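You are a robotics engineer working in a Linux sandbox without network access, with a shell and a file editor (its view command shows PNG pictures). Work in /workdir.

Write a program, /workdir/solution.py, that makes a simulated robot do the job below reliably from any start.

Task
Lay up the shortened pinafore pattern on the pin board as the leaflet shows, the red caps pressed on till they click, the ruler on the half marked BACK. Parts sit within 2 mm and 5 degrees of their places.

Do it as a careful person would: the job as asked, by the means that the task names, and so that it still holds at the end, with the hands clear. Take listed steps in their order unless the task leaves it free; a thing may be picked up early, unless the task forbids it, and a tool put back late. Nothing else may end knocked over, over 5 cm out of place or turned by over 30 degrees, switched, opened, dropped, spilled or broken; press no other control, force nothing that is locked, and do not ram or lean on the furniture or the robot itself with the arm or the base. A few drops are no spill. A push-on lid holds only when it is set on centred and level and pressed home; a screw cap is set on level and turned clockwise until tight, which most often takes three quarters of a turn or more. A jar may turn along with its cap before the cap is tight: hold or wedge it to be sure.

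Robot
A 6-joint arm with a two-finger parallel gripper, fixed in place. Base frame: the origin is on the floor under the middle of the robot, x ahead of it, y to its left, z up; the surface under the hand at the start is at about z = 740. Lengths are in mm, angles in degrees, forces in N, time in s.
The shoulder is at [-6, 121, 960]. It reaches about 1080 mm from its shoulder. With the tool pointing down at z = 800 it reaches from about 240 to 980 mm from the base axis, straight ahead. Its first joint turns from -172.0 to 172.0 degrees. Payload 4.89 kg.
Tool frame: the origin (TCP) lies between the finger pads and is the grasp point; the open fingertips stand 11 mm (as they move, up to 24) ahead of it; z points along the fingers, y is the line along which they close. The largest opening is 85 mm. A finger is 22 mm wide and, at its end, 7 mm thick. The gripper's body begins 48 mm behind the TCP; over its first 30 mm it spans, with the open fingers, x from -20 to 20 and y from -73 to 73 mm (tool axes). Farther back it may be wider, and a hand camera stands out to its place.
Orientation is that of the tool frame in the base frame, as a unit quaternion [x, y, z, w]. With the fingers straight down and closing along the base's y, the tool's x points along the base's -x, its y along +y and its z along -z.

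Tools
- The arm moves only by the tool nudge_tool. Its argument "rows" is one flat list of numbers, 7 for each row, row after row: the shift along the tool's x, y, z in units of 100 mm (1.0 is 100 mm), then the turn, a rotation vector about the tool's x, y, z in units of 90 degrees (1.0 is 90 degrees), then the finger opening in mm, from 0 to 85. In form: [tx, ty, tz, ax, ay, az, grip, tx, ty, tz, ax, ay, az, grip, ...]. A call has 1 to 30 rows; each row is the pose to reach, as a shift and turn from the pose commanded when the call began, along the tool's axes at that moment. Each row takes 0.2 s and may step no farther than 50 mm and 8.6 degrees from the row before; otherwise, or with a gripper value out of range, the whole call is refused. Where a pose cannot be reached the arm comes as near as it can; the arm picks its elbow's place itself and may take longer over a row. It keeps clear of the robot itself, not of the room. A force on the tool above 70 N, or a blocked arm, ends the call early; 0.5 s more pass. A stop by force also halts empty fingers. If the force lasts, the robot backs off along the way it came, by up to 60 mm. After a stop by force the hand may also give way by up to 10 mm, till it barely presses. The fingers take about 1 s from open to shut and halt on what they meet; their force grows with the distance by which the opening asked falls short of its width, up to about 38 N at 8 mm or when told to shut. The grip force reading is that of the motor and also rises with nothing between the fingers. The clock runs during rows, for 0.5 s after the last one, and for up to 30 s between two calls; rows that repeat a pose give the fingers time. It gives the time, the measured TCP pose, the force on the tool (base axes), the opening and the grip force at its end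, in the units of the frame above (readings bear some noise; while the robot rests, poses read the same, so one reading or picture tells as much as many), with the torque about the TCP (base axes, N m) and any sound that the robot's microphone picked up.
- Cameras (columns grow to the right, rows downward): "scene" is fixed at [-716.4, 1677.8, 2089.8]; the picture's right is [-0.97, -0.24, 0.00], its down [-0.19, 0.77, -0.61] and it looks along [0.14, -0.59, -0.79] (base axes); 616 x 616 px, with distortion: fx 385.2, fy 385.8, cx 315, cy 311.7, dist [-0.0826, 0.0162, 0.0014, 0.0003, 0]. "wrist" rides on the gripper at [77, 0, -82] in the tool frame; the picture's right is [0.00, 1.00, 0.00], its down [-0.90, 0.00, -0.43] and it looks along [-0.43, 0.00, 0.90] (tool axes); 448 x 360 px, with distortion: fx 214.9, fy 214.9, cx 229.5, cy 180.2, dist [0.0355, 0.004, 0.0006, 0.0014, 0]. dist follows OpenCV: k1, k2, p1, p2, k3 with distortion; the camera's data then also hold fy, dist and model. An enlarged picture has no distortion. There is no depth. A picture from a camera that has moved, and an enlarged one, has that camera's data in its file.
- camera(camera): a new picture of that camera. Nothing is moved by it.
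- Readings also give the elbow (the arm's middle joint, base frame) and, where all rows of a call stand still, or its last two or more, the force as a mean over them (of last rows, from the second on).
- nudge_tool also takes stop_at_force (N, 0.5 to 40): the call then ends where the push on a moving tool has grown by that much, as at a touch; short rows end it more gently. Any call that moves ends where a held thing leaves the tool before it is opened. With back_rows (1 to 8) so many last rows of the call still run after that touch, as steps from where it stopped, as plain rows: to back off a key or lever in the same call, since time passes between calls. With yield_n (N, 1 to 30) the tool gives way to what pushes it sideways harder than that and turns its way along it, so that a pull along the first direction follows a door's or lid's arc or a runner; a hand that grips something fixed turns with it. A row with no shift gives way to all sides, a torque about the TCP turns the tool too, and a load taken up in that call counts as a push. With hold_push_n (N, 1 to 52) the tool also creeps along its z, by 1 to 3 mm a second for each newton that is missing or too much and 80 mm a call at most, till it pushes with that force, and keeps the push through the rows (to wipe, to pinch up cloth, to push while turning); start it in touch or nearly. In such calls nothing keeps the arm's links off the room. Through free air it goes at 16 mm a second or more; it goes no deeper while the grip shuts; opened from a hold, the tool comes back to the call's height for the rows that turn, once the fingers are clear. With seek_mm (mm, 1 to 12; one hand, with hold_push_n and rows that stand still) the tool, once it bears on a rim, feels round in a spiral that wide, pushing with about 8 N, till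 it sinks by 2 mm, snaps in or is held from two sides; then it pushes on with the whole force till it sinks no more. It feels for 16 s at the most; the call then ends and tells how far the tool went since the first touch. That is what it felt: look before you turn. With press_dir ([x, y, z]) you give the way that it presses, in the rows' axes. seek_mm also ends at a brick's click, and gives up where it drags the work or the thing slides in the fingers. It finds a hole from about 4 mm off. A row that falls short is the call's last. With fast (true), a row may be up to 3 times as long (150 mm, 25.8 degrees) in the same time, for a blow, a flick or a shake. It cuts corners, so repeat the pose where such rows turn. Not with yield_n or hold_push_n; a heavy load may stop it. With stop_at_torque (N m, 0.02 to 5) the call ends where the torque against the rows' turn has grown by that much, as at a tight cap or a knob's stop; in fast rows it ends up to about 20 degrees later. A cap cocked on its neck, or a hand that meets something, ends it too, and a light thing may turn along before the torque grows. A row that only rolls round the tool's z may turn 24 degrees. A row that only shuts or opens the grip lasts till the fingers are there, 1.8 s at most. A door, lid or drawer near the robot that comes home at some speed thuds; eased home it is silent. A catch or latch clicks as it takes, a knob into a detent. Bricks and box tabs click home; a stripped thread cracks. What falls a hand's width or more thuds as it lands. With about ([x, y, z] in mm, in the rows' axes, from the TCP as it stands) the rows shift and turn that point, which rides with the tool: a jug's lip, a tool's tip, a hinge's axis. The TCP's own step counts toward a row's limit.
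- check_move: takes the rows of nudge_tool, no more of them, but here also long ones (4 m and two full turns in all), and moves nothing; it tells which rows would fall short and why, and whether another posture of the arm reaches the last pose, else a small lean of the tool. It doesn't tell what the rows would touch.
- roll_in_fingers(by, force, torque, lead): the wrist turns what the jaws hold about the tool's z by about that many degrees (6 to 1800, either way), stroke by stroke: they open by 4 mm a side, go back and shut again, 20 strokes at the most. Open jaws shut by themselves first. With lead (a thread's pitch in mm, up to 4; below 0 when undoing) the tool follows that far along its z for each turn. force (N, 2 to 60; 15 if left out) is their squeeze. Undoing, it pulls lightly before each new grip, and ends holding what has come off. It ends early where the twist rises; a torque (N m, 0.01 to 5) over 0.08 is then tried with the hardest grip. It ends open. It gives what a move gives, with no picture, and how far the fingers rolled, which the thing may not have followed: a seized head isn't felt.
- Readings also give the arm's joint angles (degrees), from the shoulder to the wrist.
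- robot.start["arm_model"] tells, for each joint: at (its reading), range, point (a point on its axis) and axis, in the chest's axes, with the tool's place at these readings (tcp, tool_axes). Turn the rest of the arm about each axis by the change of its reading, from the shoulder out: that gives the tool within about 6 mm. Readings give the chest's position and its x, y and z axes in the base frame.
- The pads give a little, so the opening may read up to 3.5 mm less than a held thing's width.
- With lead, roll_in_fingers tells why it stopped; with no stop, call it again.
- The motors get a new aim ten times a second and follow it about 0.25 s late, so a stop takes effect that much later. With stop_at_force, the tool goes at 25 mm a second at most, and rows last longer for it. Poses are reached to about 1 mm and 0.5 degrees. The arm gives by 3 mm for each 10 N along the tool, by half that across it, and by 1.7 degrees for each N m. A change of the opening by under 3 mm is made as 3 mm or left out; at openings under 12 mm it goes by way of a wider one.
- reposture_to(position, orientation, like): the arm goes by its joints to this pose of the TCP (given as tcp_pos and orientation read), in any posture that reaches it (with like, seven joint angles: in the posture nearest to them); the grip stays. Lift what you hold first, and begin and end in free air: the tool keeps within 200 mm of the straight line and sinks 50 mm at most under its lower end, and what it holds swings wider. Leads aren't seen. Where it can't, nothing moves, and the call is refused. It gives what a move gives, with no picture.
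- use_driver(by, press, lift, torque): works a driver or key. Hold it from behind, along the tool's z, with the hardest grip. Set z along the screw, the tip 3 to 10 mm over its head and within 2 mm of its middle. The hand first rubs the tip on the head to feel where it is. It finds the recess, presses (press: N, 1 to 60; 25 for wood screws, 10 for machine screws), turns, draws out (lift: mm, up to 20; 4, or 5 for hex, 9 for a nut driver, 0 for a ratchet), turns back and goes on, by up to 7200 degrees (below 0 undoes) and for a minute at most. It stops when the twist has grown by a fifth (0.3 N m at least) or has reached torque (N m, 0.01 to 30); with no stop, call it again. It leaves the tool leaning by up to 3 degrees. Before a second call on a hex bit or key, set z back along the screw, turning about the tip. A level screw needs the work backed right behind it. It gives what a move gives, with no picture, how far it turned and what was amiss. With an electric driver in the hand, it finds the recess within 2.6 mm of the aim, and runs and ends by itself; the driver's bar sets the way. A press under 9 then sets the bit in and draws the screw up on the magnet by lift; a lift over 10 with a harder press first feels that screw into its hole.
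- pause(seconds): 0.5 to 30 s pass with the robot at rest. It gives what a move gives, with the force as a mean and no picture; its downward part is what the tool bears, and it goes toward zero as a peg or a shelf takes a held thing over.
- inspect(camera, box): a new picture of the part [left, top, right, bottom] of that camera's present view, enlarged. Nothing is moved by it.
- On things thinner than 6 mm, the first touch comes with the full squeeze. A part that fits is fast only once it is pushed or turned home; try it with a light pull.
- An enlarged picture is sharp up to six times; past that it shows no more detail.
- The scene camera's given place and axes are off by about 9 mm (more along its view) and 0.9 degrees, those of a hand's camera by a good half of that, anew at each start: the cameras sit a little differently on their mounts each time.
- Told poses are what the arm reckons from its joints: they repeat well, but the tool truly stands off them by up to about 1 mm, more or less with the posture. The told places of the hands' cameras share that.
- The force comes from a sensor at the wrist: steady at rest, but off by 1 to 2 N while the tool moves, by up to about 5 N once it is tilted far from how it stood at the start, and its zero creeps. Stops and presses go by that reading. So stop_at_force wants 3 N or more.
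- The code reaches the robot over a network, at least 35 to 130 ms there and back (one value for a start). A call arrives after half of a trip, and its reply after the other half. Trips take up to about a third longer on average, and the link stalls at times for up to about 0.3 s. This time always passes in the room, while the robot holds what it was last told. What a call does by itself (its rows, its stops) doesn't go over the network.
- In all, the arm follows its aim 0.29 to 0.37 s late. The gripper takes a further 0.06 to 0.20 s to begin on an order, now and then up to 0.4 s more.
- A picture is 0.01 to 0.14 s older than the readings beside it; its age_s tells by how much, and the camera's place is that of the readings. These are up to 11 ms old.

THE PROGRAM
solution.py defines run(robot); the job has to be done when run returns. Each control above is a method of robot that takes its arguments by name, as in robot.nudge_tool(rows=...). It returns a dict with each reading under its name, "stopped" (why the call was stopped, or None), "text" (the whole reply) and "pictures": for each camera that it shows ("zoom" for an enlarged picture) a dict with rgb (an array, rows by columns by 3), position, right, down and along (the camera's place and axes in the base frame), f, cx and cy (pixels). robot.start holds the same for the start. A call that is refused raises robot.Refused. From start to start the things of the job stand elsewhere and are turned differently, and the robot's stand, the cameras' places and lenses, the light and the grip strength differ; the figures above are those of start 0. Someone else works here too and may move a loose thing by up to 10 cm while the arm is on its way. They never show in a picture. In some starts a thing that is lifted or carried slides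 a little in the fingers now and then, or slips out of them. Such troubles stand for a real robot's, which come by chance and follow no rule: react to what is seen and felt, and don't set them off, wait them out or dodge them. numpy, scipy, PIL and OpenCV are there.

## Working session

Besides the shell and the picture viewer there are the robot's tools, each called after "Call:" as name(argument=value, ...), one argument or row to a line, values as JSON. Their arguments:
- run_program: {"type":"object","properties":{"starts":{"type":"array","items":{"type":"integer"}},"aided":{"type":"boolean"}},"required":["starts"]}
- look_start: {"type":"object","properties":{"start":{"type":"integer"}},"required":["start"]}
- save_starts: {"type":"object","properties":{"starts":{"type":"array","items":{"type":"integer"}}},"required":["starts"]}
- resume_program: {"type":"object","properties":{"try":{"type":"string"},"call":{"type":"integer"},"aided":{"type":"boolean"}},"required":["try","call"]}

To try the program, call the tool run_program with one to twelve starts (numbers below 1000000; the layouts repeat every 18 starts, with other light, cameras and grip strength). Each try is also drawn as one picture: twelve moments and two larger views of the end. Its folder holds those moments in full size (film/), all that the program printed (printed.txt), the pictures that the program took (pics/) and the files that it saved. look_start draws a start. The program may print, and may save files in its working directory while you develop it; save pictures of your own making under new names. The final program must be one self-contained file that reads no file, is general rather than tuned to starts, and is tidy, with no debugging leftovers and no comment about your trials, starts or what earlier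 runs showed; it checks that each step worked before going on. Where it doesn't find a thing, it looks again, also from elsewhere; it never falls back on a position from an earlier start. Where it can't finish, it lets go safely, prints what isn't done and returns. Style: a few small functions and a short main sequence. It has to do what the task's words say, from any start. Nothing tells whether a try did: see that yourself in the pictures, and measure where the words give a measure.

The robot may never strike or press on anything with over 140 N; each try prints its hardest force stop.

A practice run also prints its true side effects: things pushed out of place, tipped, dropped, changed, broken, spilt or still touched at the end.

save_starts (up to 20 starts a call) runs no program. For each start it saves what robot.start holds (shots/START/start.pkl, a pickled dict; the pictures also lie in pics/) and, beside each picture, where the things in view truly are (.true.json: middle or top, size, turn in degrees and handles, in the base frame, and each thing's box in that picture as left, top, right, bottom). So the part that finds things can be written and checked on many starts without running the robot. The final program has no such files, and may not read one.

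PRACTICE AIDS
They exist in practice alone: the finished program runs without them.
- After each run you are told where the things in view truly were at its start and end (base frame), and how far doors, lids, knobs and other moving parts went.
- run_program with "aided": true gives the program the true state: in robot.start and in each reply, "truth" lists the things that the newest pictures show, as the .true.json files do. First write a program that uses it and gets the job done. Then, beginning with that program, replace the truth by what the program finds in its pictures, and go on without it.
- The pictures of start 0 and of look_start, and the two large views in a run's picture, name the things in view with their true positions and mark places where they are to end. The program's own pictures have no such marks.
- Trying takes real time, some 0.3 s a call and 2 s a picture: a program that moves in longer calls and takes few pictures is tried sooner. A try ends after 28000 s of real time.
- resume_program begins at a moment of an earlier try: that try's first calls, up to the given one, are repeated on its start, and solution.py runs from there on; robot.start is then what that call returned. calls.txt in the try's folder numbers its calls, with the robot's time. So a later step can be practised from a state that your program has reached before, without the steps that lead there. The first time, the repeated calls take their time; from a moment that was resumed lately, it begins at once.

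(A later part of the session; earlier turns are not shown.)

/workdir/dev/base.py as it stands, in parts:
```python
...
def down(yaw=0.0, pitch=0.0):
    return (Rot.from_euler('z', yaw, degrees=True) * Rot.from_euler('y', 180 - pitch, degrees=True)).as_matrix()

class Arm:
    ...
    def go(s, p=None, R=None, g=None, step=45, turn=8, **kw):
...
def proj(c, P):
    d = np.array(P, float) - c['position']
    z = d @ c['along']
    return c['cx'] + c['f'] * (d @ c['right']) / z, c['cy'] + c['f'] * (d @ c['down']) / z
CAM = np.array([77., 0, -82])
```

View /workdir/v2.png

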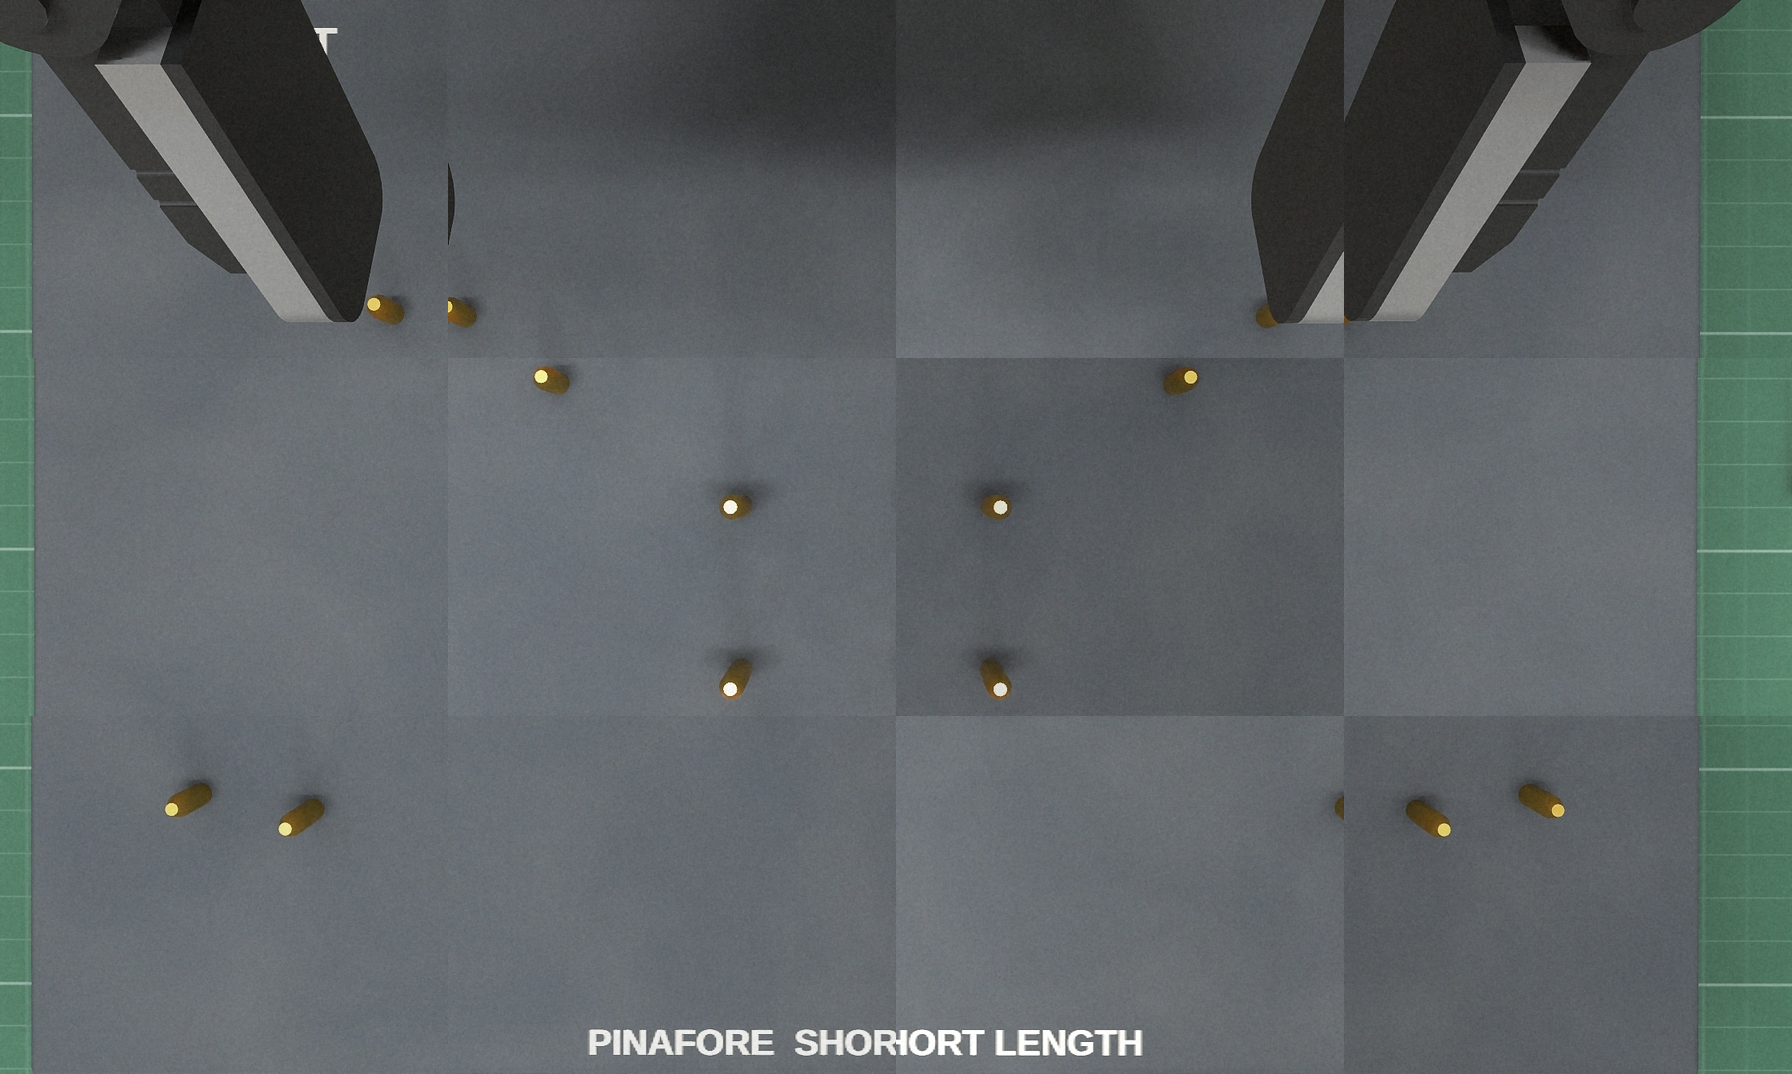

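View /workdir/v3.png

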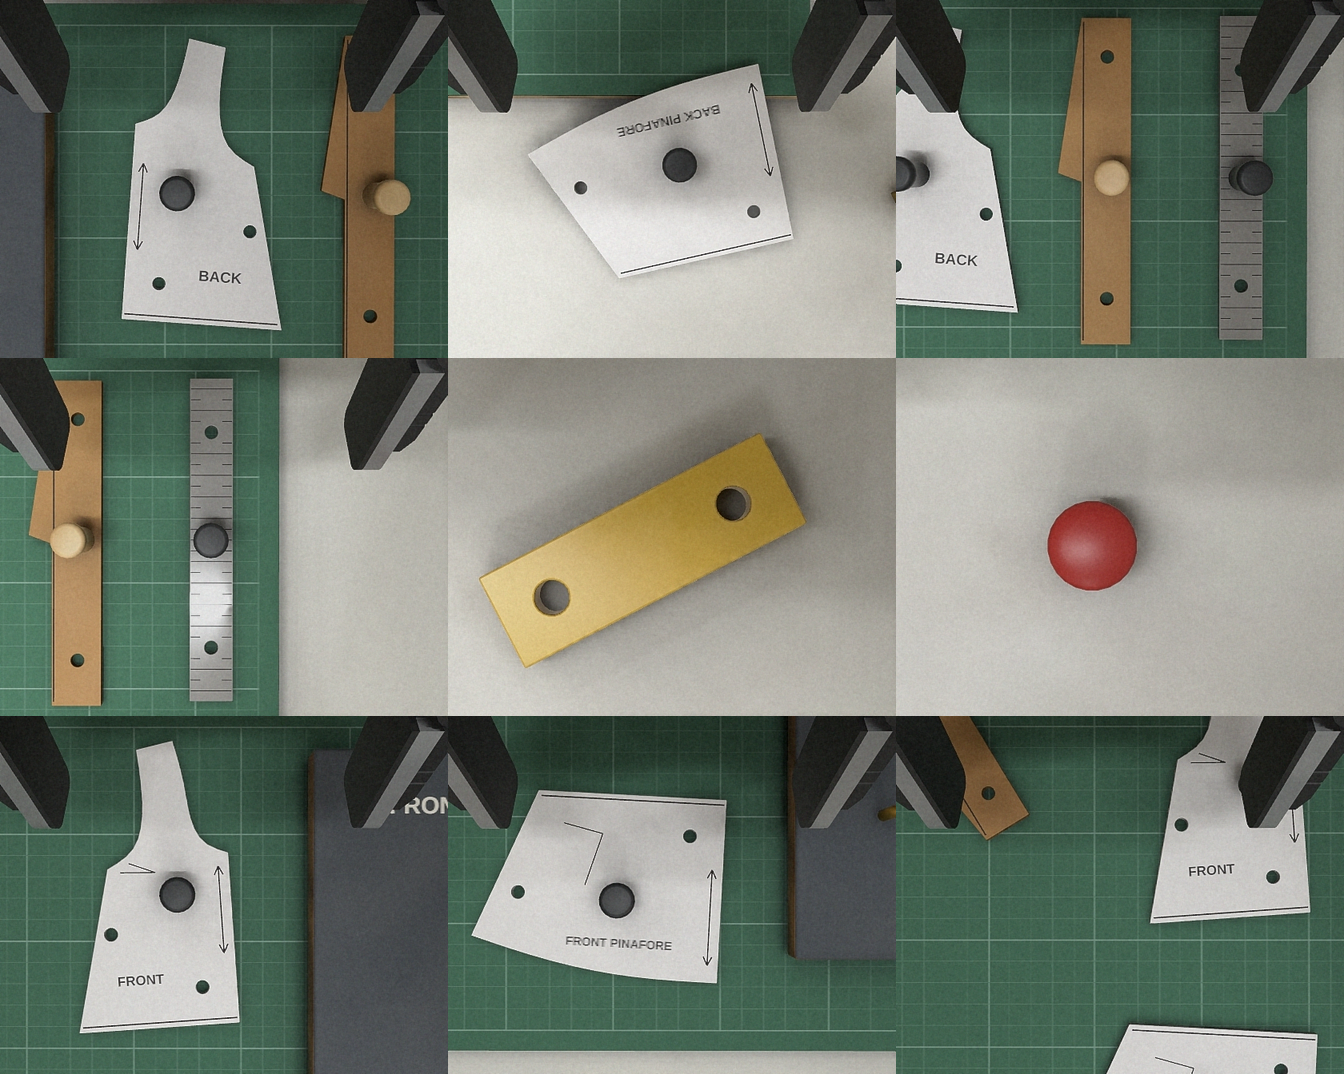

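```bash
cd /workdir
python3 - <<'EOF'
import pickle,numpy as np
for i in range(18):
    s=pickle.load(open(f'/workdir/shots/{i}/start.pkl','rb')); w=s['pictures']['wrist']
    from scipy.spatial.transform import Rotation as Rot
    R=Rot.from_quat(s['orientation']).as_matrix()
    print(i,s['arm_model']['point'][0],s['arm_model']['range'][-1],w['f'],w['fy'],w['cx'],w['cy'],w['dist'],w['rgb'].shape,(R.T@(w['position']-s['tcp_pos'])).round(1),(R.T@w['along']).round(3))
EOF
cat dev/base.py > solution.py
cat >> solution.py <<'EOF'
def look(a, P, dist, yaw, pitch, up=0):
    R = down(yaw, pitch)
    along = R @ np.array([-0.43, 0, 0.903]); dn = R @ np.array([-0.903, 0, -0.43])
    cam = np.array(P) - dist * (along - up * dn)
    a.go(cam - R @ CAM, R)
    r = a.r.pause(seconds=1.0)
    err = np.array(r['tcp_pos']) - a.p
    if np.abs(err).max() > 2: print('short', P, yaw, pitch, err)
    return a.r.camera(camera='wrist')['pictures']['wrist']
def zoom(a, c, P, w):
    u, v = proj(c, P)
    h = w * 0.8
    u = np.clip(u, w/2, 448 - w/2); v = np.clip(v, h/2, 360 - h/2)
    a.r.inspect(camera='wrist', box=[int(u - w/2), int(v - h/2), int(u + w/2), int(v + h/2)])
def run(robot):
    a = Arm(robot)
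    a.go([560, 300, 950], down(0, 0))
    for rows in ([0,0,0.5,0,0,0,85], [-5,3,1.5,0,0,0,85], [0,0,0,0,0,1.9,85, 0,0,0,0,0,-1.9,85]):
        r = robot.check_move(rows=rows); print({k: v for k, v in r.items() if k not in ('truth',)})
    for d in ([0,0,0],[0.3,0,0],[0.3,0,0],[-0.3,0,0],[0,0.5,0],[0,-0.5,0],[0,0,0.5],[0,0,-0.5]):
        r = a.go(a.p + d); r2 = robot.pause(seconds=1)
        print(a.p, r['tcp_pos'], r2['tcp_pos'], r2['orientation'])
    B = np.array([645, 410, 775.])
    for yaw, pitch, dist in ((0,-20,230),(0,10,220),(90,0,220),(-90,0,220),(-90,-25,200),(-130,0,220),(60,-20,200)):
        c = look(a, B + [-10,0,0], dist, yaw, pitch, 0.2)
        for q in ([0,0,0],[45,70,0],[45,-70,0],[-62,110,0],[-62,-110,0]):
            zoom(a, c, B + q, 90)
    a.go([560, 300, 950], down(0, 0))
    c = look(a, [448, 45, 750], 150, 0, -25); zoom(a, c, [448,45,755], 75)
    c = look(a, [448, 45, 750], 150, 0, 20); zoom(a, c, [448,45,755], 75)
    c = look(a, [553, 163, 760], 190, 0, 38, 0.3); zoom(a, c, [553,163,760], 75);  zoom(a, c, [703,104,760], 75); zoom(a, c, [705,42,760], 75)
    c = look(a, [626, 410, 775], 190, 0, 38, 0.3); zoom(a, c, [626,410,775], 75); zoom(a, c, [583,300,770], 75)
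EOF
```

```text
0 [60.0, 0.0, 0.0] [-175.0, 175.0] 214.9 214.9 229.5 180.2 [0.0355 0.004  0.0006 0.0014 0.    ] (360, 448, 3) [ 77.3   0.1 -81.1] [-0.43   0.     0.903]
1 [60.0, 0.0, 0.0] [-175.0, 175.0] 214.9 214.9 229.5 180.2 [0.0355 0.004  0.0006 0.0014 0.    ] (360, 448, 3) [ 76.    0.2 -81.4] [-0.429 -0.001  0.903]
2 [60.0, 0.0, 0.0] [-175.0, 175.0] 214.9 214.9 229.5 180.2 [0.0355 0.004  0.0006 0.0014 0.    ] (360, 448, 3) [ 76.1   0.1 -81.6] [-0.429 -0.001  0.903]
3 [60.0, 0.0, 0.0] [-175.0, 175.0] 214.9 214.9 229.5 180.2 [0.0355 0.004  0.0006 0.0014 0.    ] (360, 448, 3) [ 76.7   0.5 -81.2] [-0.431 -0.001  0.902]
4 [60.0, 0.0, 0.0] [-175.0, 175.0] 214.9 214.9 229.5 180.2 [0.0355 0.004  0.0006 0.0014 0.    ] (360, 448, 3) [ 76.    0.1 -80.9] [-0.429 -0.     0.903]
5 [60.0, 0.0, 0.0] [-175.0, 175.0] 214.9 214.9 229.5 180.2 [0.0355 0.004  0.0006 0.0014 0.    ] (360, 448, 3) [ 76.4  -0.4 -81.1] [-0.428  0.001  0.904]
6 [60.0, 0.0, 0.0] [-175.0, 175.0] 214.9 214.9 229.5 180.2 [0.0355 0.004  0.0006 0.0014 0.    ] (360, 448, 3) [ 77.3   0.1 -81. ] [-0.431  0.001  0.902]
7 [60.0, 0.0, 0.0] [-175.0, 175.0] 214.9 214.9 229.5 180.2 [0.0355 0.004  0.0006 0.0014 0.    ] (360, 448, 3) [ 77.6  -0.1 -81.4] [-0.43   0.001  0.903]
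8 [60.0, 0.0, 0.0] [-175.0, 175.0] 214.9 214.9 229.5 180.2 [0.0355 0.004  0.0006 0.0014 0.    ] (360, 448, 3) [ 76.8   0.7 -81.2] [-0.429 -0.002  0.903]
9 [60.0, 0.0, 0.0] [-175.0, 175.0] 214.9 214.9 229.5 180.2 [0.0355 0.004  0.0006 0.0014 0.    ] (360, 448, 3) [ 76.3  -0.3 -81.3] [-0.431  0.002  0.902]
10 [60.0, 0.0, 0.0] [-175.0, 175.0] 214.9 214.9 229.5 180.2 [0.0355 0.004  0.0006 0.0014 0.    ] (360, 448, 3) [ 77.3  -0.3 -81.1] [-0.429 -0.001  0.903]
11 [60.0, 0.0, 0.0] [-175.0, 175.0] 214.9 214.9 229.5 180.2 [0.0355 0.004  0.0006 0.0014 0.    ] (360, 448, 3) [ 76.4  -0.4 -81.5] [-0.429 -0.001  0.903]
12 [60.0, 0.0, 0.0] [-175.0, 175.0] 214.9 214.9 229.5 180.2 [0.0355 0.004  0.0006 0.0014 0.    ] (360, 448, 3) [ 77.4  -0.2 -81.4] [-0.43   0.001  0.903]
13 [60.0, 0.0, 0.0] [-175.0, 175.0] 214.9 214.9 229.5 180.2 [0.0355 0.004  0.0006 0.0014 0.    ] (360, 448, 3) [ 76.2  -0.2 -81.3] [-0.43   0.     0.903]
14 [60.0, 0.0, 0.0] [-175.0, 175.0] 214.9 214.9 229.5 180.2 [0.0355 0.004  0.0006 0.0014 0.    ] (360, 448, 3) [ 77.1  -0.1 -81.2] [-0.431 -0.     0.902]
15 [60.0, 0.0, 0.0] [-175.0, 175.0] 214.9 214.9 229.5 180.2 [0.0355 0.004  0.0006 0.0014 0.    ] (360, 448, 3) [ 76.3  -0.6 -81. ] [-0.429  0.002  0.903]
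16 [60.0, 0.0, 0.0] [-175.0, 175.0] 214.9 214.9 229.5 180.2 [0.0355 0.004  0.0006 0.0014 0.    ] (360, 448, 3) [ 77.2  -0.7 -81.1] [-0.429  0.     0.903]
17 [60.0, 0.0, 0.0] [-175.0, 175.0] 214.9 214.9 229.5 180.2 [0.0355 0.004  0.0006 0.0014 0.    ] (360, 448, 3) [ 77.6  -0.  -81.1] [-0.431  0.     0.902]
```

Call:
run_program(
  starts=[16],
  aided=true,
)

```text
start 16: the program ran to its end; ended at 68 s after 96 calls; force stops 0; side effects: none; picture: runs/008_start16/film.png
truly, at the start (base frame, mm): pin board middle [645.0, 410.0, 767.0], turned -90.0 degrees; back bodice template middle [711.0, 178.0, 760.0], turned -94.0 degrees; back skirt template middle [553.0, 163.0, 760.0], turned -87.0 degrees; back side strip middle [703.0, 104.0, 760.0], turned -112.0 degrees; joining bar middle [525.0, -76.0, 744.0], turned -75.0 degrees; front bodice template middle [711.0, 642.0, 760.0], turned -86.0 degrees; front skirt template middle [553.0, 657.0, 760.0], turned -93.0 degrees; front side strip middle [703.0, 715.0, 760.0], turned -68.0 degrees; joining bar middle [325.0, 698.0, 744.0], turned -172.0 degrees; seam ruler middle [705.0, 42.0, 760.0], turned -90.0 degrees; press cap middle [448.0, 45.0, 749.0], turned -17.0 degrees
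truly, at the end (base frame, mm): pin board middle [645.0, 410.0, 767.0], turned -90.0 degrees; back bodice template middle [711.0, 178.0, 760.0], turned -94.0 degrees; back skirt template middle [553.0, 163.0, 760.0], turned -87.0 degrees; back side strip middle [703.0, 104.0, 760.0], turned -112.0 degrees; joining bar middle [525.0, -76.0, 744.0], turned -75.0 degrees; front bodice template middle [711.0, 642.0, 760.0], turned -86.0 degrees; front skirt template middle [553.0, 657.0, 760.0], turned -93.0 degrees; front side strip middle [703.0, 715.0, 760.0], turned -68.0 degrees; joining bar middle [325.0, 698.0, 744.0], turned -172.0 degrees; seam ruler middle [705.0, 42.0, 760.0], turned -90.0 degrees; press cap middle [336.0, 201.0, 749.0], turned -21.0 degrees; press cap middle [448.0, 45.0, 749.0], turned -17.0 degrees; pattern work board middle [635.0, 410.0, 744.0], turned -90.0 degrees
truly, parts that move: brown carton back bottom flap turns from 90 (shut) to 0 (open) degrees: 0 at the start, 0 to 0 on the way, 0 at the end; brown carton front bottom flap turns from 90 (shut) to 0 (open) degrees: 0 at the start, 0 to 0 on the way, 0 at the end; brown carton left bottom flap turns from 90 (shut) to 0 (open) degrees: 0 at the start, 0 to 0 on the way, 0 at the end
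{'stopped': None, 'text': 'every row is in reach', 'every row is in reach': '', 'pictures': {}}
{'stopped': None, 'text': 'would fall short: row 1 (row 1: joint 3 at its end (1 is at the shoulder); short by 260.0 mm and 0.0 degrees; no clear posture reaches the last pose from here)', 'would fall short': 'row 1 (row 1: joint 3 at its end (1 is at the shoulder); short by 260.0 mm and 0.0 degrees; no clear posture reaches the last pose from here)', 'pictures': {}}
{'stopped': None, 'text': 'would fall short: row 1, 2 (row 1: joint 6 at its end (1 is at the shoulder); short by 1.0 mm and 14.0 degrees; another posture of the arm reaches the last pose)', 'would fall short': 'row 1, 2 (row 1: joint 6 at its end (1 is at the shoulder); short by 1.0 mm and 14.0 degrees; another posture of the arm reaches the last pose)', 'pictures': {}}
[560. 300. 950.] [560.0, 299.9, 949.8] [560.0, 299.9, 949.8] [0.0, 1.0, 0.0, 0.0]
[560.3 300.  950. ] [560.0, 299.9, 949.8] [560.0, 299.9, 949.8] [0.0, 1.0, 0.0, 0.0]
[560.6 300.  950. ] [560.0, 299.9, 949.8] [560.0, 299.9, 949.8] [0.0, 1.0, 0.0, 0.0]
[560.3 300.  950. ] [560.0, 299.9, 949.8] [560.0, 299.9, 949.8] [0.0, 1.0, 0.0, 0.0]
[560.3 300.5 950. ] [560.0, 299.9, 949.8] [560.0, 299.9, 949.8] [0.0, 1.0, 0.0, 0.0]
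[560.3 300.  950. ] [560.0, 299.9, 949.8] [560.0, 299.9, 949.8] [0.0, 1.0, 0.0, 0.0]
[560.3 300.  950.5] [560.0, 299.9, 949.8] [560.0, 299.9, 949.8] [0.0, 1.0, 0.0, 0.0]
[560.3 300.  950. ] [560.0, 299.9, 949.8] [560.0, 299.9, 949.8] [0.0, 1.0, 0.0, 0.0]
short [635. 410. 775.] 60 -20 [-40.04519824 -65.66993689  31.6591808 ]
short [448, 45, 750] 0 -25 [145.38220657 370.9        100.24057705]
short [448, 45, 750] 0 20 [199.1348189  376.5         87.89817763]
short [553, 163, 760] 0 38 [107.17861015 114.6         81.10863037]
short [626, 410, 775] 0 38 [ 100.37861015 -381.5          81.40863037]
```

```bash
cd /workdir; cat > dev/base.py <<'EOF'
import numpy as np, cv2, pickle
from scipy.spatial.transform import Rotation as Rot
CAM = np.array([77., 0, -81.3])
FLIP = np.diag([-1., 1, -1])
def rot(v): return Rot.from_rotvec(v, degrees=True).as_matrix()
def rv(R): return Rot.from_matrix(R).as_rotvec(degrees=True)
def down(yaw=0.0, pitch=0.0):
    return rot([0, 0, yaw]) @ rot([0, -pitch, 0]) @ FLIP
def posture(p, R):
    w = p - 242 * R[:, 2] - [60, 0, 960]
    j1 = np.arctan2(w[1], w[0]) - np.arcsin(min(1, 134 / np.hypot(w[0], w[1])))
    n = np.array([-np.sin(j1), np.cos(j1), 0]); a = np.cross(R[:, 2], n); a /= np.linalg.norm(a)
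    stretch = np.linalg.norm(w - 134 * n - 100 * a)
    j6 = np.degrees(np.arctan2(n @ R[:, 0], n @ R[:, 1]))
    return np.degrees(j1), stretch, j6
def split(p, R):
    ax = np.cross([0, 0, -1], R[:, 2]); s = np.linalg.norm(ax)
    lean = ax / max(s, 1e-9) * np.degrees(np.arctan2(s, -R[2, 2]))
    M = rot(-lean) @ R @ FLIP
    yaw = np.degrees(np.arctan2(M[1, 0], M[0, 0]))
    j1, _, j6 = posture(p, R)
    yaw += 360 * np.round((j1 - j6 - yaw) / 360)
    return np.r_[p, lean, yaw]
class Arm:
    def __init__(s, robot):
        s.r = robot; s.g = 85.0; s.read(robot.start); s.p, s.R = s.mp, s.mR
    def read(s, r):
        s.last = r; s.mp = np.array(r['tcp_pos'], float); s.mR = Rot.from_quat(r['orientation']).as_matrix(); return r
    def go(s, p=None, R=None, g=None, step=45, turn=8, **kw):
        p = s.p if p is None else np.array(p, float); R = s.R if R is None else R; g = s.g if g is None else g
        a, b = split(s.p, s.R), split(p, R)
        n = max(1, int(np.ceil(max(np.linalg.norm((b - a)[:3]) / step, np.linalg.norm((b - a)[3:]) * 1.1 / turn))))
        for k in range(0, n, 30):
            rows = []
            for i in range(k + 1, min(n, k + 30) + 1):
                q = a + (b - a) * i / n; pi = q[:3]; Ri = rot(q[3:6]) @ down(q[6])
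                rows += list(s.R.T @ (pi - s.p) / 100) + list(rv(s.R.T @ Ri) / 90) + [g]
            s.read(s.r.nudge_tool(rows=[float(v) for v in rows], **kw))
            s.p, s.R = pi, Ri
            if s.last['stopped'] or np.linalg.norm(s.mp - pi) > 4 and not kw:
                print('STOP', s.last['stopped'], pi, s.mp, posture(p, R)); s.p, s.R = s.mp, s.mR; break
        s.g = g
        return s.last
def proj(c, P):
    d = np.array(P, float) - c['position']
    z = d @ c['along']
    return c['cx'] + c['f'] * (d @ c['right']) / z, c['cy'] + c['f'] * (d @ c['down']) / z
def look(a, P, dist, yaw, pitch, up=0):
    R = down(yaw, pitch)
    along = R @ np.array([-0.43, 0, 0.903]); dn = R @ np.array([-0.903, 0, -0.43])
    cam = np.array(P) - dist * (along - up * dn)
    p = cam - R @ CAM
    if posture(p, R)[1] > 812 or abs(posture(p, R)[2]) > 172: print('skip', P, yaw, pitch, posture(p, R)); return None
    a.go(p, R)
    r = a.r.pause(seconds=1.0)
    a.c = a.r.camera(camera='wrist')['pictures']['wrist']
    return a.c
def zoom(a, c, P, w):
    if c is None: return
    u, v = proj(c, P)
    h = w * 0.8
    u = np.clip(u, w/2, 448 - w/2); v = np.clip(v, h/2, 360 - h/2)
    return a.r.inspect(camera='wrist', box=[int(u - w/2), int(v - h/2), int(u + w/2), int(v + h/2)])['pictures']['zoom']
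EOF
cat dev/base.py > solution.py
cat >> solution.py <<'EOF'
def run(robot):
    a = Arm(robot)
    a.go([560, 300, 950], down(0, 0))
    c = look(a, [448, 45, 750], 150, 0, -25); zoom(a, c, [448,45,755], 75)
    print(posture(a.p, a.R), a.last['joint angles'])
    c = look(a, [448, 45, 750], 170, 0, 20); zoom(a, c, [448,45,755], 75)
    c = look(a, [553, 163, 760], 200, 0, 36, 0.3); zoom(a, c, [553,163,760], 75);  zoom(a, c, [703,104,760], 75); zoom(a, c, [705,42,760], 75)
    a.go(a.p + [0,0,50])
    c = look(a, [626, 410, 775], 200, 0, 36, 0.3); zoom(a, c, [626,410,775], 75); zoom(a, c, [583,300,770], 75)
    a.go(a.p + [0,0,50])
    c = look(a, [626, 410, 785], 140, 30, 0, 0.0)
    print(posture(a.p, a.R), a.last['joint angles'])
    z0 = None
    for d in ([0,0,0],[0.3,0,0],[0.3,0,0],[0.3,0,0],[0.3,0,0],[0.3,0,0],[-0.3,0,0],[-0.3,0,0],[-0.3,0,0],[-0.3,0,0],[-0.3,0,0],[0,0.5,0],[0,0.5,0],[0,0.5,0],[0,-1.5,0],[3,0,0],[-3,0,0],[0,0,5],[0,0,-5]):
        r = a.go(a.p + d); r2 = robot.pause(seconds=0.5)
        z = zoom(a, c, [626,410,785], 90)
        hsv = cv2.cvtColor(z['rgb'], cv2.COLOR_RGB2HSV); m = (hsv[..., 1] > 100) & (hsv[..., 2] > 30)
        ys, xs = np.nonzero(m)
        print(a.p.round(2), r2['tcp_pos'], z['position'], round(xs.mean() * 140 / z['f'], 2), round(ys.mean() * 140 / z['f'], 2))
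EOF
```

```text
(no output)
```

Call:
run_program(
  starts=[16],
  aided=true,
)

```text
start 16: the program ran to its end; ended at 63 s after 82 calls; force stops 0; side effects: none; picture: runs/009_start16/film.png
truly, at the start (base frame, mm): pin board middle [645.0, 410.0, 767.0], turned -90.0 degrees; back bodice template middle [711.0, 178.0, 760.0], turned -94.0 degrees; back skirt template middle [553.0, 163.0, 760.0], turned -87.0 degrees; back side strip middle [703.0, 104.0, 760.0], turned -112.0 degrees; joining bar middle [525.0, -76.0, 744.0], turned -75.0 degrees; front bodice template middle [711.0, 642.0, 760.0], turned -86.0 degrees; front skirt template middle [553.0, 657.0, 760.0], turned -93.0 degrees; front side strip middle [703.0, 715.0, 760.0], turned -68.0 degrees; joining bar middle [325.0, 698.0, 744.0], turned -172.0 degrees; seam ruler middle [705.0, 42.0, 760.0], turned -90.0 degrees; press cap middle [448.0, 45.0, 749.0], turned -17.0 degrees
truly, at the end (base frame, mm): pin board middle [645.0, 410.0, 767.0], turned -90.0 degrees; back bodice template middle [711.0, 178.0, 760.0], turned -94.0 degrees; back skirt template middle [553.0, 163.0, 760.0], turned -87.0 degrees; back side strip middle [703.0, 104.0, 760.0], turned -112.0 degrees; front bodice template middle [711.0, 642.0, 760.0], turned -86.0 degrees; front skirt template middle [553.0, 657.0, 760.0], turned -93.0 degrees; front side strip middle [703.0, 715.0, 760.0], turned -68.0 degrees; joining bar middle [325.0, 698.0, 744.0], turned -172.0 degrees; seam ruler middle [705.0, 42.0, 760.0], turned -90.0 degrees; pattern work board middle [635.0, 410.0, 744.0], turned -90.0 degrees; pattern leaflet middle [915.0, 410.0, 873.0], turned -90.0 degrees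; brown carton back bottom flap middle [426.0, 335.0, 511.0], turned to 0.0 degrees (shut 90.0, open 0.0); brown carton front bottom flap middle [426.0, 485.0, 502.0], turned to 0.0 degrees (shut 90.0, open 0.0); brown carton left bottom flap middle [430.0, 520.0, 508.0], turned to 0.0 degrees (shut 90.0, open 0.0); red tape gun middle [532.0, 102.0, 538.0], turned 10.0 degrees
truly, parts that move: brown carton back bottom flap turns from 90 (shut) to 0 (open) degrees: 0 at the start, 0 to 0 on the way, 0 at the end; brown carton front bottom flap turns from 90 (shut) to 0 (open) degrees: 0 at the start, 0 to 0 on the way, 0 at the end; brown carton left bottom flap turns from 90 (shut) to 0 (open) degrees: 0 at the start, 0 to 0 on the way, 0 at the end
(np.float64(-9.843207058105412), np.float64(428.8307625905311), np.float64(-8.9366072967983)) [-10.0, 22.5, 0.0, 116.9, 114.8, 94.1, -9.1]
(np.float64(24.98764966616706), np.float64(613.2867841058066), np.float64(-5.012350333832938)) [25.0, 40.2, 0.0, 82.7, 122.6, 90.1, -5.2]
[640.55 418.4  830.12] [640.3, 418.3, 830.2] [573.4 379.3 911.4] 33.86 24.57
[640.85 418.4  830.12] [640.3, 418.3, 830.2] [573.4 379.3 911.4] 33.85 24.58
[641.15 418.4  830.12] [640.9, 418.8, 830.1] [574.3 380.2 911.6] 33.98 24.44
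[641.45 418.4  830.12] [641.9, 418.3, 830.2] [574.9 379.4 911.5] 34.04 24.68
[641.75 418.4  830.12] [641.9, 418.3, 830.2] [574.9 379.4 911.5] 34.04 24.68
[642.05 418.4  830.12] [641.9, 418.3, 830.2] [574.9 379.4 911.5] 34.04 24.68
[641.75 418.4  830.12] [641.9, 418.3, 830.2] [574.9 379.4 911.5] 34.03 24.68
[641.45 418.4  830.12] [641.9, 418.3, 830.2] [574.9 379.4 911.5] 34.04 24.68
[641.15 418.4  830.12] [641.9, 418.3, 830.2] [574.9 379.4 911.5] 34.04 24.67
[640.85 418.4  830.12] [641.0, 418.8, 830.2] [574.3 380.1 911.7] 33.97 24.44
[640.55 418.4  830.12] [640.2, 418.2, 830.2] [573.5 379.5 911.5] 33.84 24.58
[640.55 418.9  830.12] [640.2, 418.2, 830.2] [573.5 379.5 911.5] 33.86 24.57
[640.55 419.4  830.12] [641.1, 419.0, 830.2] [574.2 380.2 911.6] 33.95 24.44
[640.55 419.9  830.12] [640.1, 419.6, 830.4] [573.6 380.7 911.3] 33.48 24.32
[640.55 418.4  830.12] [640.3, 418.2, 830.1] [573.4 379.4 911.5] 33.84 24.53
[643.55 418.4  830.12] [643.2, 418.4, 830.0] [576.4 379.5 911.4] 33.73 24.19
[640.55 418.4  830.12] [640.3, 418.1, 830.1] [573.6 379.5 911.8] 33.85 24.55
[640.55 418.4  835.12] [640.2, 418.1, 835.3] [573.4 379.3 916.6] 34.56 23.47
[640.55 418.4  830.12] [639.9, 418.2, 830.4] [573.4 379.5 911.6] 33.82 24.56
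```

```bash
cd /workdir; python3 -c "
import cv2,numpy as np,glob
d=sorted(glob.glob('runs/*'))[-1]
fs=sorted(glob.glob(d+'/pics/*zoom.png'))
ims=[cv2.resize(cv2.imread(f),(448,358)) for f in fs]; print(len(ims))
b=ims[0:8]
cv2.imwrite('v.png',np.vstack([np.hstack([i[::-1,::-1] for i in b[j*4:j*4+4]]) for j in range(2)]))
"
```

```text
26
```

View /workdir/v.png

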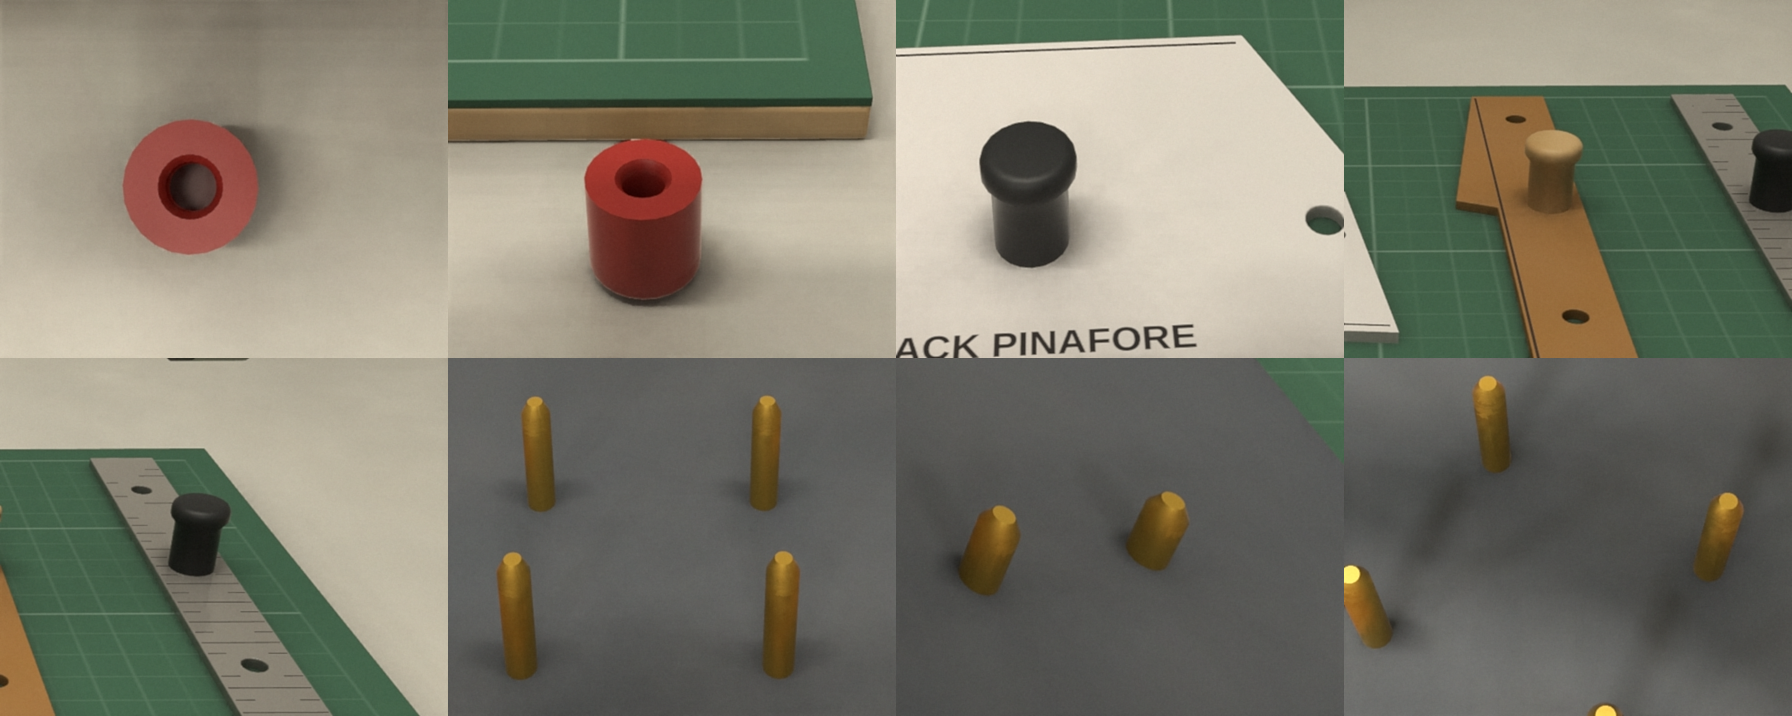

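```bash
cd /workdir
cat > dev/io_.py <<'EOF'
import json, glob, cv2, numpy as np
def load(run, kind='zoom'):
    out = []
    for f in sorted(glob.glob(f'{run}/pics/*_{kind}.png')):
        d = json.load(open(f[:-4] + '.json'))
        d = {k: (np.array(v, float) if isinstance(v, list) else v) for k, v in d.items()}
        d['rgb'] = cv2.imread(f)[:, :, ::-1].copy(); d['file'] = f; d['n'] = int(f.split('/')[-1].split('_')[0])
        out.append(d)
    return out
def sheet(ims, cols, name='v.png', size=None):
    if size: ims = [cv2.resize(i, size, interpolation=cv2.INTER_AREA if size[0] < i.shape[1] else cv2.INTER_CUBIC) for i in ims]
    ims = list(ims) + [np.zeros_like(ims[0])] * (-len(ims) % cols)
    cv2.imwrite(name, np.vstack([np.hstack(ims[j:j + cols]) for j in range(0, len(ims), cols)])[:, :, ::-1])
EOF
cat > dev/pins0.py <<'EOF'
import sys; sys.path.insert(0,'dev')
from io_ import *
for d in load('runs/007_start6')[:12]:
    g = d['rgb'].astype(int)
    m = ((g[...,0] > 190) & (g[...,1] > 170) & (cv2.blur((g[...,0]-g[...,2]).astype(np.float32),(25,25))>8)).astype(np.uint8)
    n, lab, st, cen = cv2.connectedComponentsWithStats(m)
    for i in range(1, n):
        if 80 < st[i,4] < 250:
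            u, v = cen[i]; ray = d['along'] + d['right']*(u-d['cx'])/d['f'] + d['down']*(v-d['cy'])/d['f']
            o=[]
            for z in (773, 786):
                P = d['position'] + ray*(z-d['position'][2])/ray[2]; o.append([round(260-P[1],1), round(P[0]-645,1)])
            print(o, st[i,4])
EOF
python3 dev/pins0.py; python3 -c "
import sys; sys.path.insert(0,'dev')
from io_ import *
L=load('runs/008_start16'); print([(d['n'],d['position'].tolist()) for d in L[::5]]); sheet([d['rgb'] for d in L[:35]],10,size=(180,144))"
```

```text
[[np.float64(95.5), np.float64(-67.7)], [np.float64(89.6), np.float64(-63.6)]] 122
[[np.float64(118.9), np.float64(-63.7)], [np.float64(111.7), np.float64(-59.9)]] 117
[[np.float64(-100.5), np.float64(-67.4)], [np.float64(-94.4), np.float64(-63.3)]] 128
[[np.float64(-124.0), np.float64(-63.3)], [np.float64(-116.5), np.float64(-59.5)]] 127
[[np.float64(18.7), np.float64(-39.4)], [np.float64(17.5), np.float64(-37.1)]] 139
[[np.float64(18.8), np.float64(-1.5)], [np.float64(17.6), np.float64(-1.5)]] 143
[[np.float64(58.4), np.float64(25.6)], [np.float64(54.9), np.float64(24.0)]] 119
[[np.float64(-23.5), np.float64(-39.4)], [np.float64(-22.1), np.float64(-37.1)]] 145
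[[np.float64(-23.5), np.float64(-1.4)], [np.float64(-22.1), np.float64(-1.4)]] 144
[[np.float64(-63.0), np.float64(25.8)], [np.float64(-59.2), np.float64(24.2)]] 130
[[np.float64(-82.4), np.float64(40.2)], [np.float64(-77.4), np.float64(37.8)]] 120
[(28, [658.3, 409.1, 1007.4]), (37, [542.9, 409.5, 978.5]), (46, [635.0, 354.8, 991.7]), (55, [634.6, 463.8, 991.5]), (64, [634.3, 370.7, 974.6]), (72, [669.5, 451.4, 992.1]), (81, [690.4, 442.2, 988.6]), (91, [687.8, 456.7, 977.8]), (106, [783.5, 86.0, 1006.2])]
```

View /workdir/v.png

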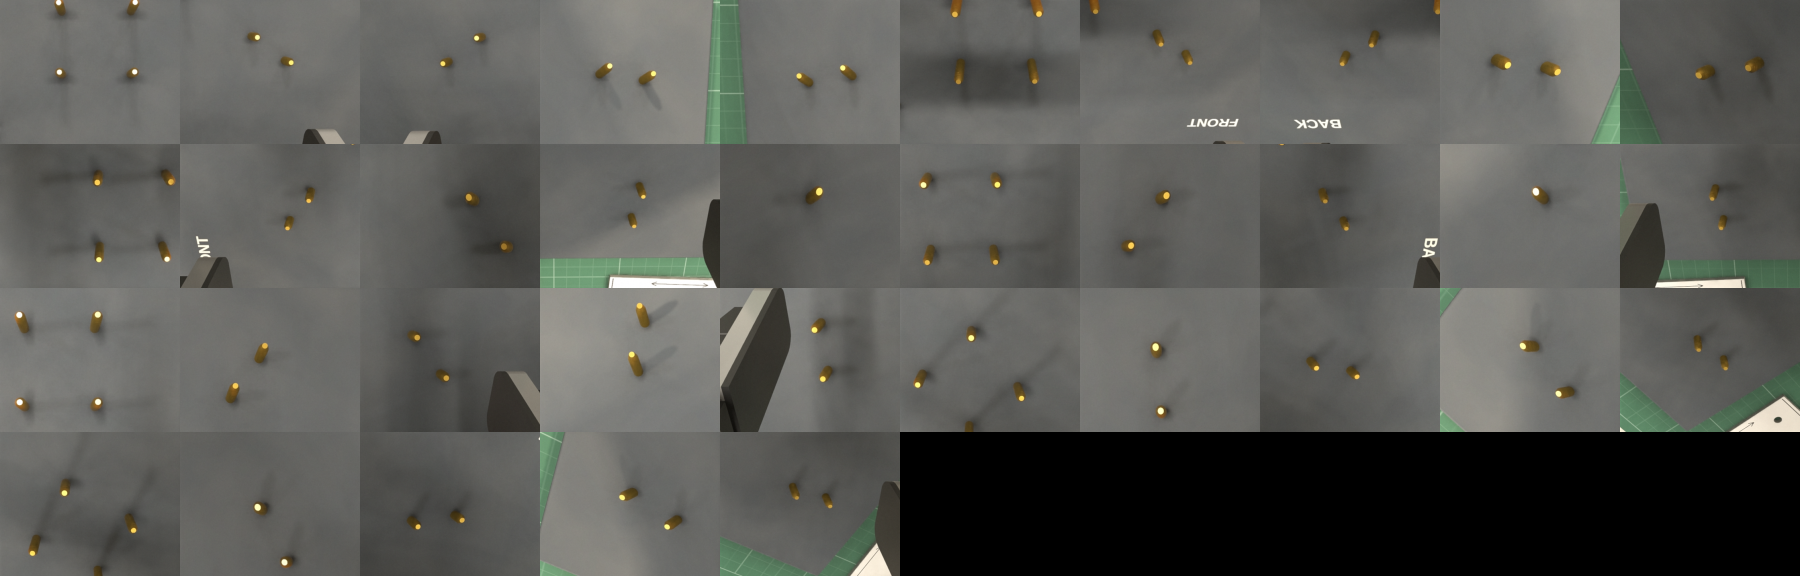

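```bash
cd /workdir; cat > dev/ba.py <<'EOF'
import sys; sys.path.insert(0,'dev')
from io_ import *
from scipy.optimize import least_squares
from scipy.spatial.transform import Rotation as Rot
np.set_printoptions(precision=2, suppress=True, linewidth=160)
half = np.array([[20,0,37],[20,-36,37],[61,27,24],[98,-66,24],[80,42,24],[121.5,-62,24]],float)
pins = np.vstack([half, half*[-1,1,1]])
def world(p): return np.c_[645+p[:,1], 410-p[:,0], 749+p[:,2]]
L = load('runs/008_start16')[:35]
def cam(d, x):
    A = np.c_[d['right'], d['down'], d['along']]
    return d['position'] + A @ x[:3], A @ Rot.from_rotvec(x[3:6], degrees=True).as_matrix()
def proj(d, P, x, fs=1):
    p, A = cam(d, x); q = (P - p) @ A
    return np.c_[d['cx'] + fs*d['f']*q[:,0]/q[:,2], d['cy'] + fs*d['f']*q[:,1]/q[:,2]]
obs = []
for k, d in enumerate(L):
    g = d['rgb'].astype(np.float32)
    br = (g[...,0] + g[...,1])/2
    yel = cv2.dilate((cv2.blur(g[...,0]-g[...,2],(5,5)) > 45).astype(np.uint8), np.ones((9,9)))
    n, lab, st, cen = cv2.connectedComponentsWithStats(yel)
    uv = proj(d, world(pins), np.zeros(6))
    for i in range(1, n):
        if not 400 < st[i,4] < 5000: continue
        m = lab == i; b = cv2.GaussianBlur(br,(0,0),3)*m; v,u = np.unravel_index(b.argmax(), b.shape)
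        hi = b.max(); lo = np.median(br[m])
        n2, l2, s2, c2 = cv2.connectedComponentsWithStats(((br > (hi+lo)/2+0.1*(hi-lo)) & m).astype(np.uint8))
        j = l2[v,u]
        if j == 0 or hi - lo < 50 or not (12<u<436 and 12<v<346): continue
        e = np.linalg.norm(uv - c2[j], axis=1)
        if e.min() < 45 and 60 < s2[j,4] < 330: obs.append((k, e.argmin(), c2[j]))
print(len(obs))
for mode in ('fixed', 'free f'):
  def res(x):
    P = x[7:43].reshape(12,3); r=[]
    for k,j,c in obs:
        d=L[k]; r += list((proj(d, P[j:j+1], x[:6], 1+x[6]*(mode!='fixed'))[0]-c)*np.linalg.norm(P[j]-d['position'])/d['f'])
    return np.r_[r, x[6]*0.01]
  s = least_squares(res, np.r_[np.zeros(7), world(pins).ravel()], loss='soft_l1', f_scale=0.3)
  P = s.x[7:].reshape(12,3); print(mode, 'handeye', s.x[:6], s.x[6], 'rms', np.sqrt(np.mean(s.fun**2)), np.median(abs(s.fun)))
  B = np.c_[410-P[:,1], P[:,0]-645, P[:,2]-749]
  print(np.c_[B[:6], B[6:], (B[:6]+B[6:]*[-1,1,1])/2])
  r = s.fun[:-1].reshape(-1,2); ks=np.array([k//5 for k,_,_ in obs])
  print([ (r[ks==q].mean(0).round(2).tolist(), r[ks==q].std(0).round(2).tolist()) for q in range(7)])
EOF
python3 dev/ba.py
```

```text
77
fixed handeye [-3.29  1.   -9.74 -0.04 -0.01  0.1 ] -2.25690281908312e-18 rms 0.11917808372904672 0.08088831450380322
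[[  20.38   -0.29   36.31  -19.73   -0.48   36.39   20.05   -0.38   36.35]
 [  20.54  -36.35   36.57  -19.5   -36.54   36.58   20.02  -36.44   36.57]
 [  60.67   26.9    26.34  -60.22   26.35   26.44   60.44   26.63   26.39]
 [  98.44  -66.03   26.4   -97.24  -66.87   26.65   97.84  -66.45   26.52]
 [  80.68   41.58   24.19  -80.35   40.83   24.39   80.51   41.2    24.29]
 [ 123.1   -62.54   24.34 -121.86  -63.56   24.59  122.48  -63.05   24.46]]
[([-0.1, 0.14], [0.07, 0.01]), ([-0.05, 0.15], [0.1, 0.11]), ([0.22, -0.07], [0.07, 0.04]), ([-0.01, -0.15], [0.03, 0.06]), ([-0.0, -0.06], [0.05, 0.07]), ([-0.06, -0.07], [0.06, 0.03]), ([0.02, 0.05], [0.04, 0.03])]
free f handeye [ -3.28   0.76 -10.65  -0.08  -0.01   0.11] 0.006719280207448559 rms 0.11415892890483946 0.07800243933456774
[[  20.33   -0.3    36.3   -19.68   -0.48   36.36   20.01   -0.39   36.33]
 [  20.48  -36.29   36.53  -19.46  -36.47   36.54   19.97  -36.38   36.53]
 [  60.51   26.81   26.35  -60.09   26.3    26.37   60.3    26.55   26.36]
 [  98.29  -65.94   26.17  -97.04  -66.74   26.54   97.67  -66.34   26.36]
 [  80.49   41.44   24.17  -80.21   40.77   24.22   80.35   41.1    24.2 ]
 [ 122.86  -62.44   24.17 -121.62  -63.43   24.45  122.24  -62.94   24.31]]
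[([-0.1, 0.11], [0.06, 0.02]), ([-0.05, 0.14], [0.1, 0.09]), ([0.21, -0.06], [0.07, 0.04]), ([-0.01, -0.16], [0.04, 0.05]), ([0.01, -0.04], [0.06, 0.07]), ([-0.04, -0.08], [0.06, 0.04]), ([0.01, 0.06], [0.04, 0.04])]
```

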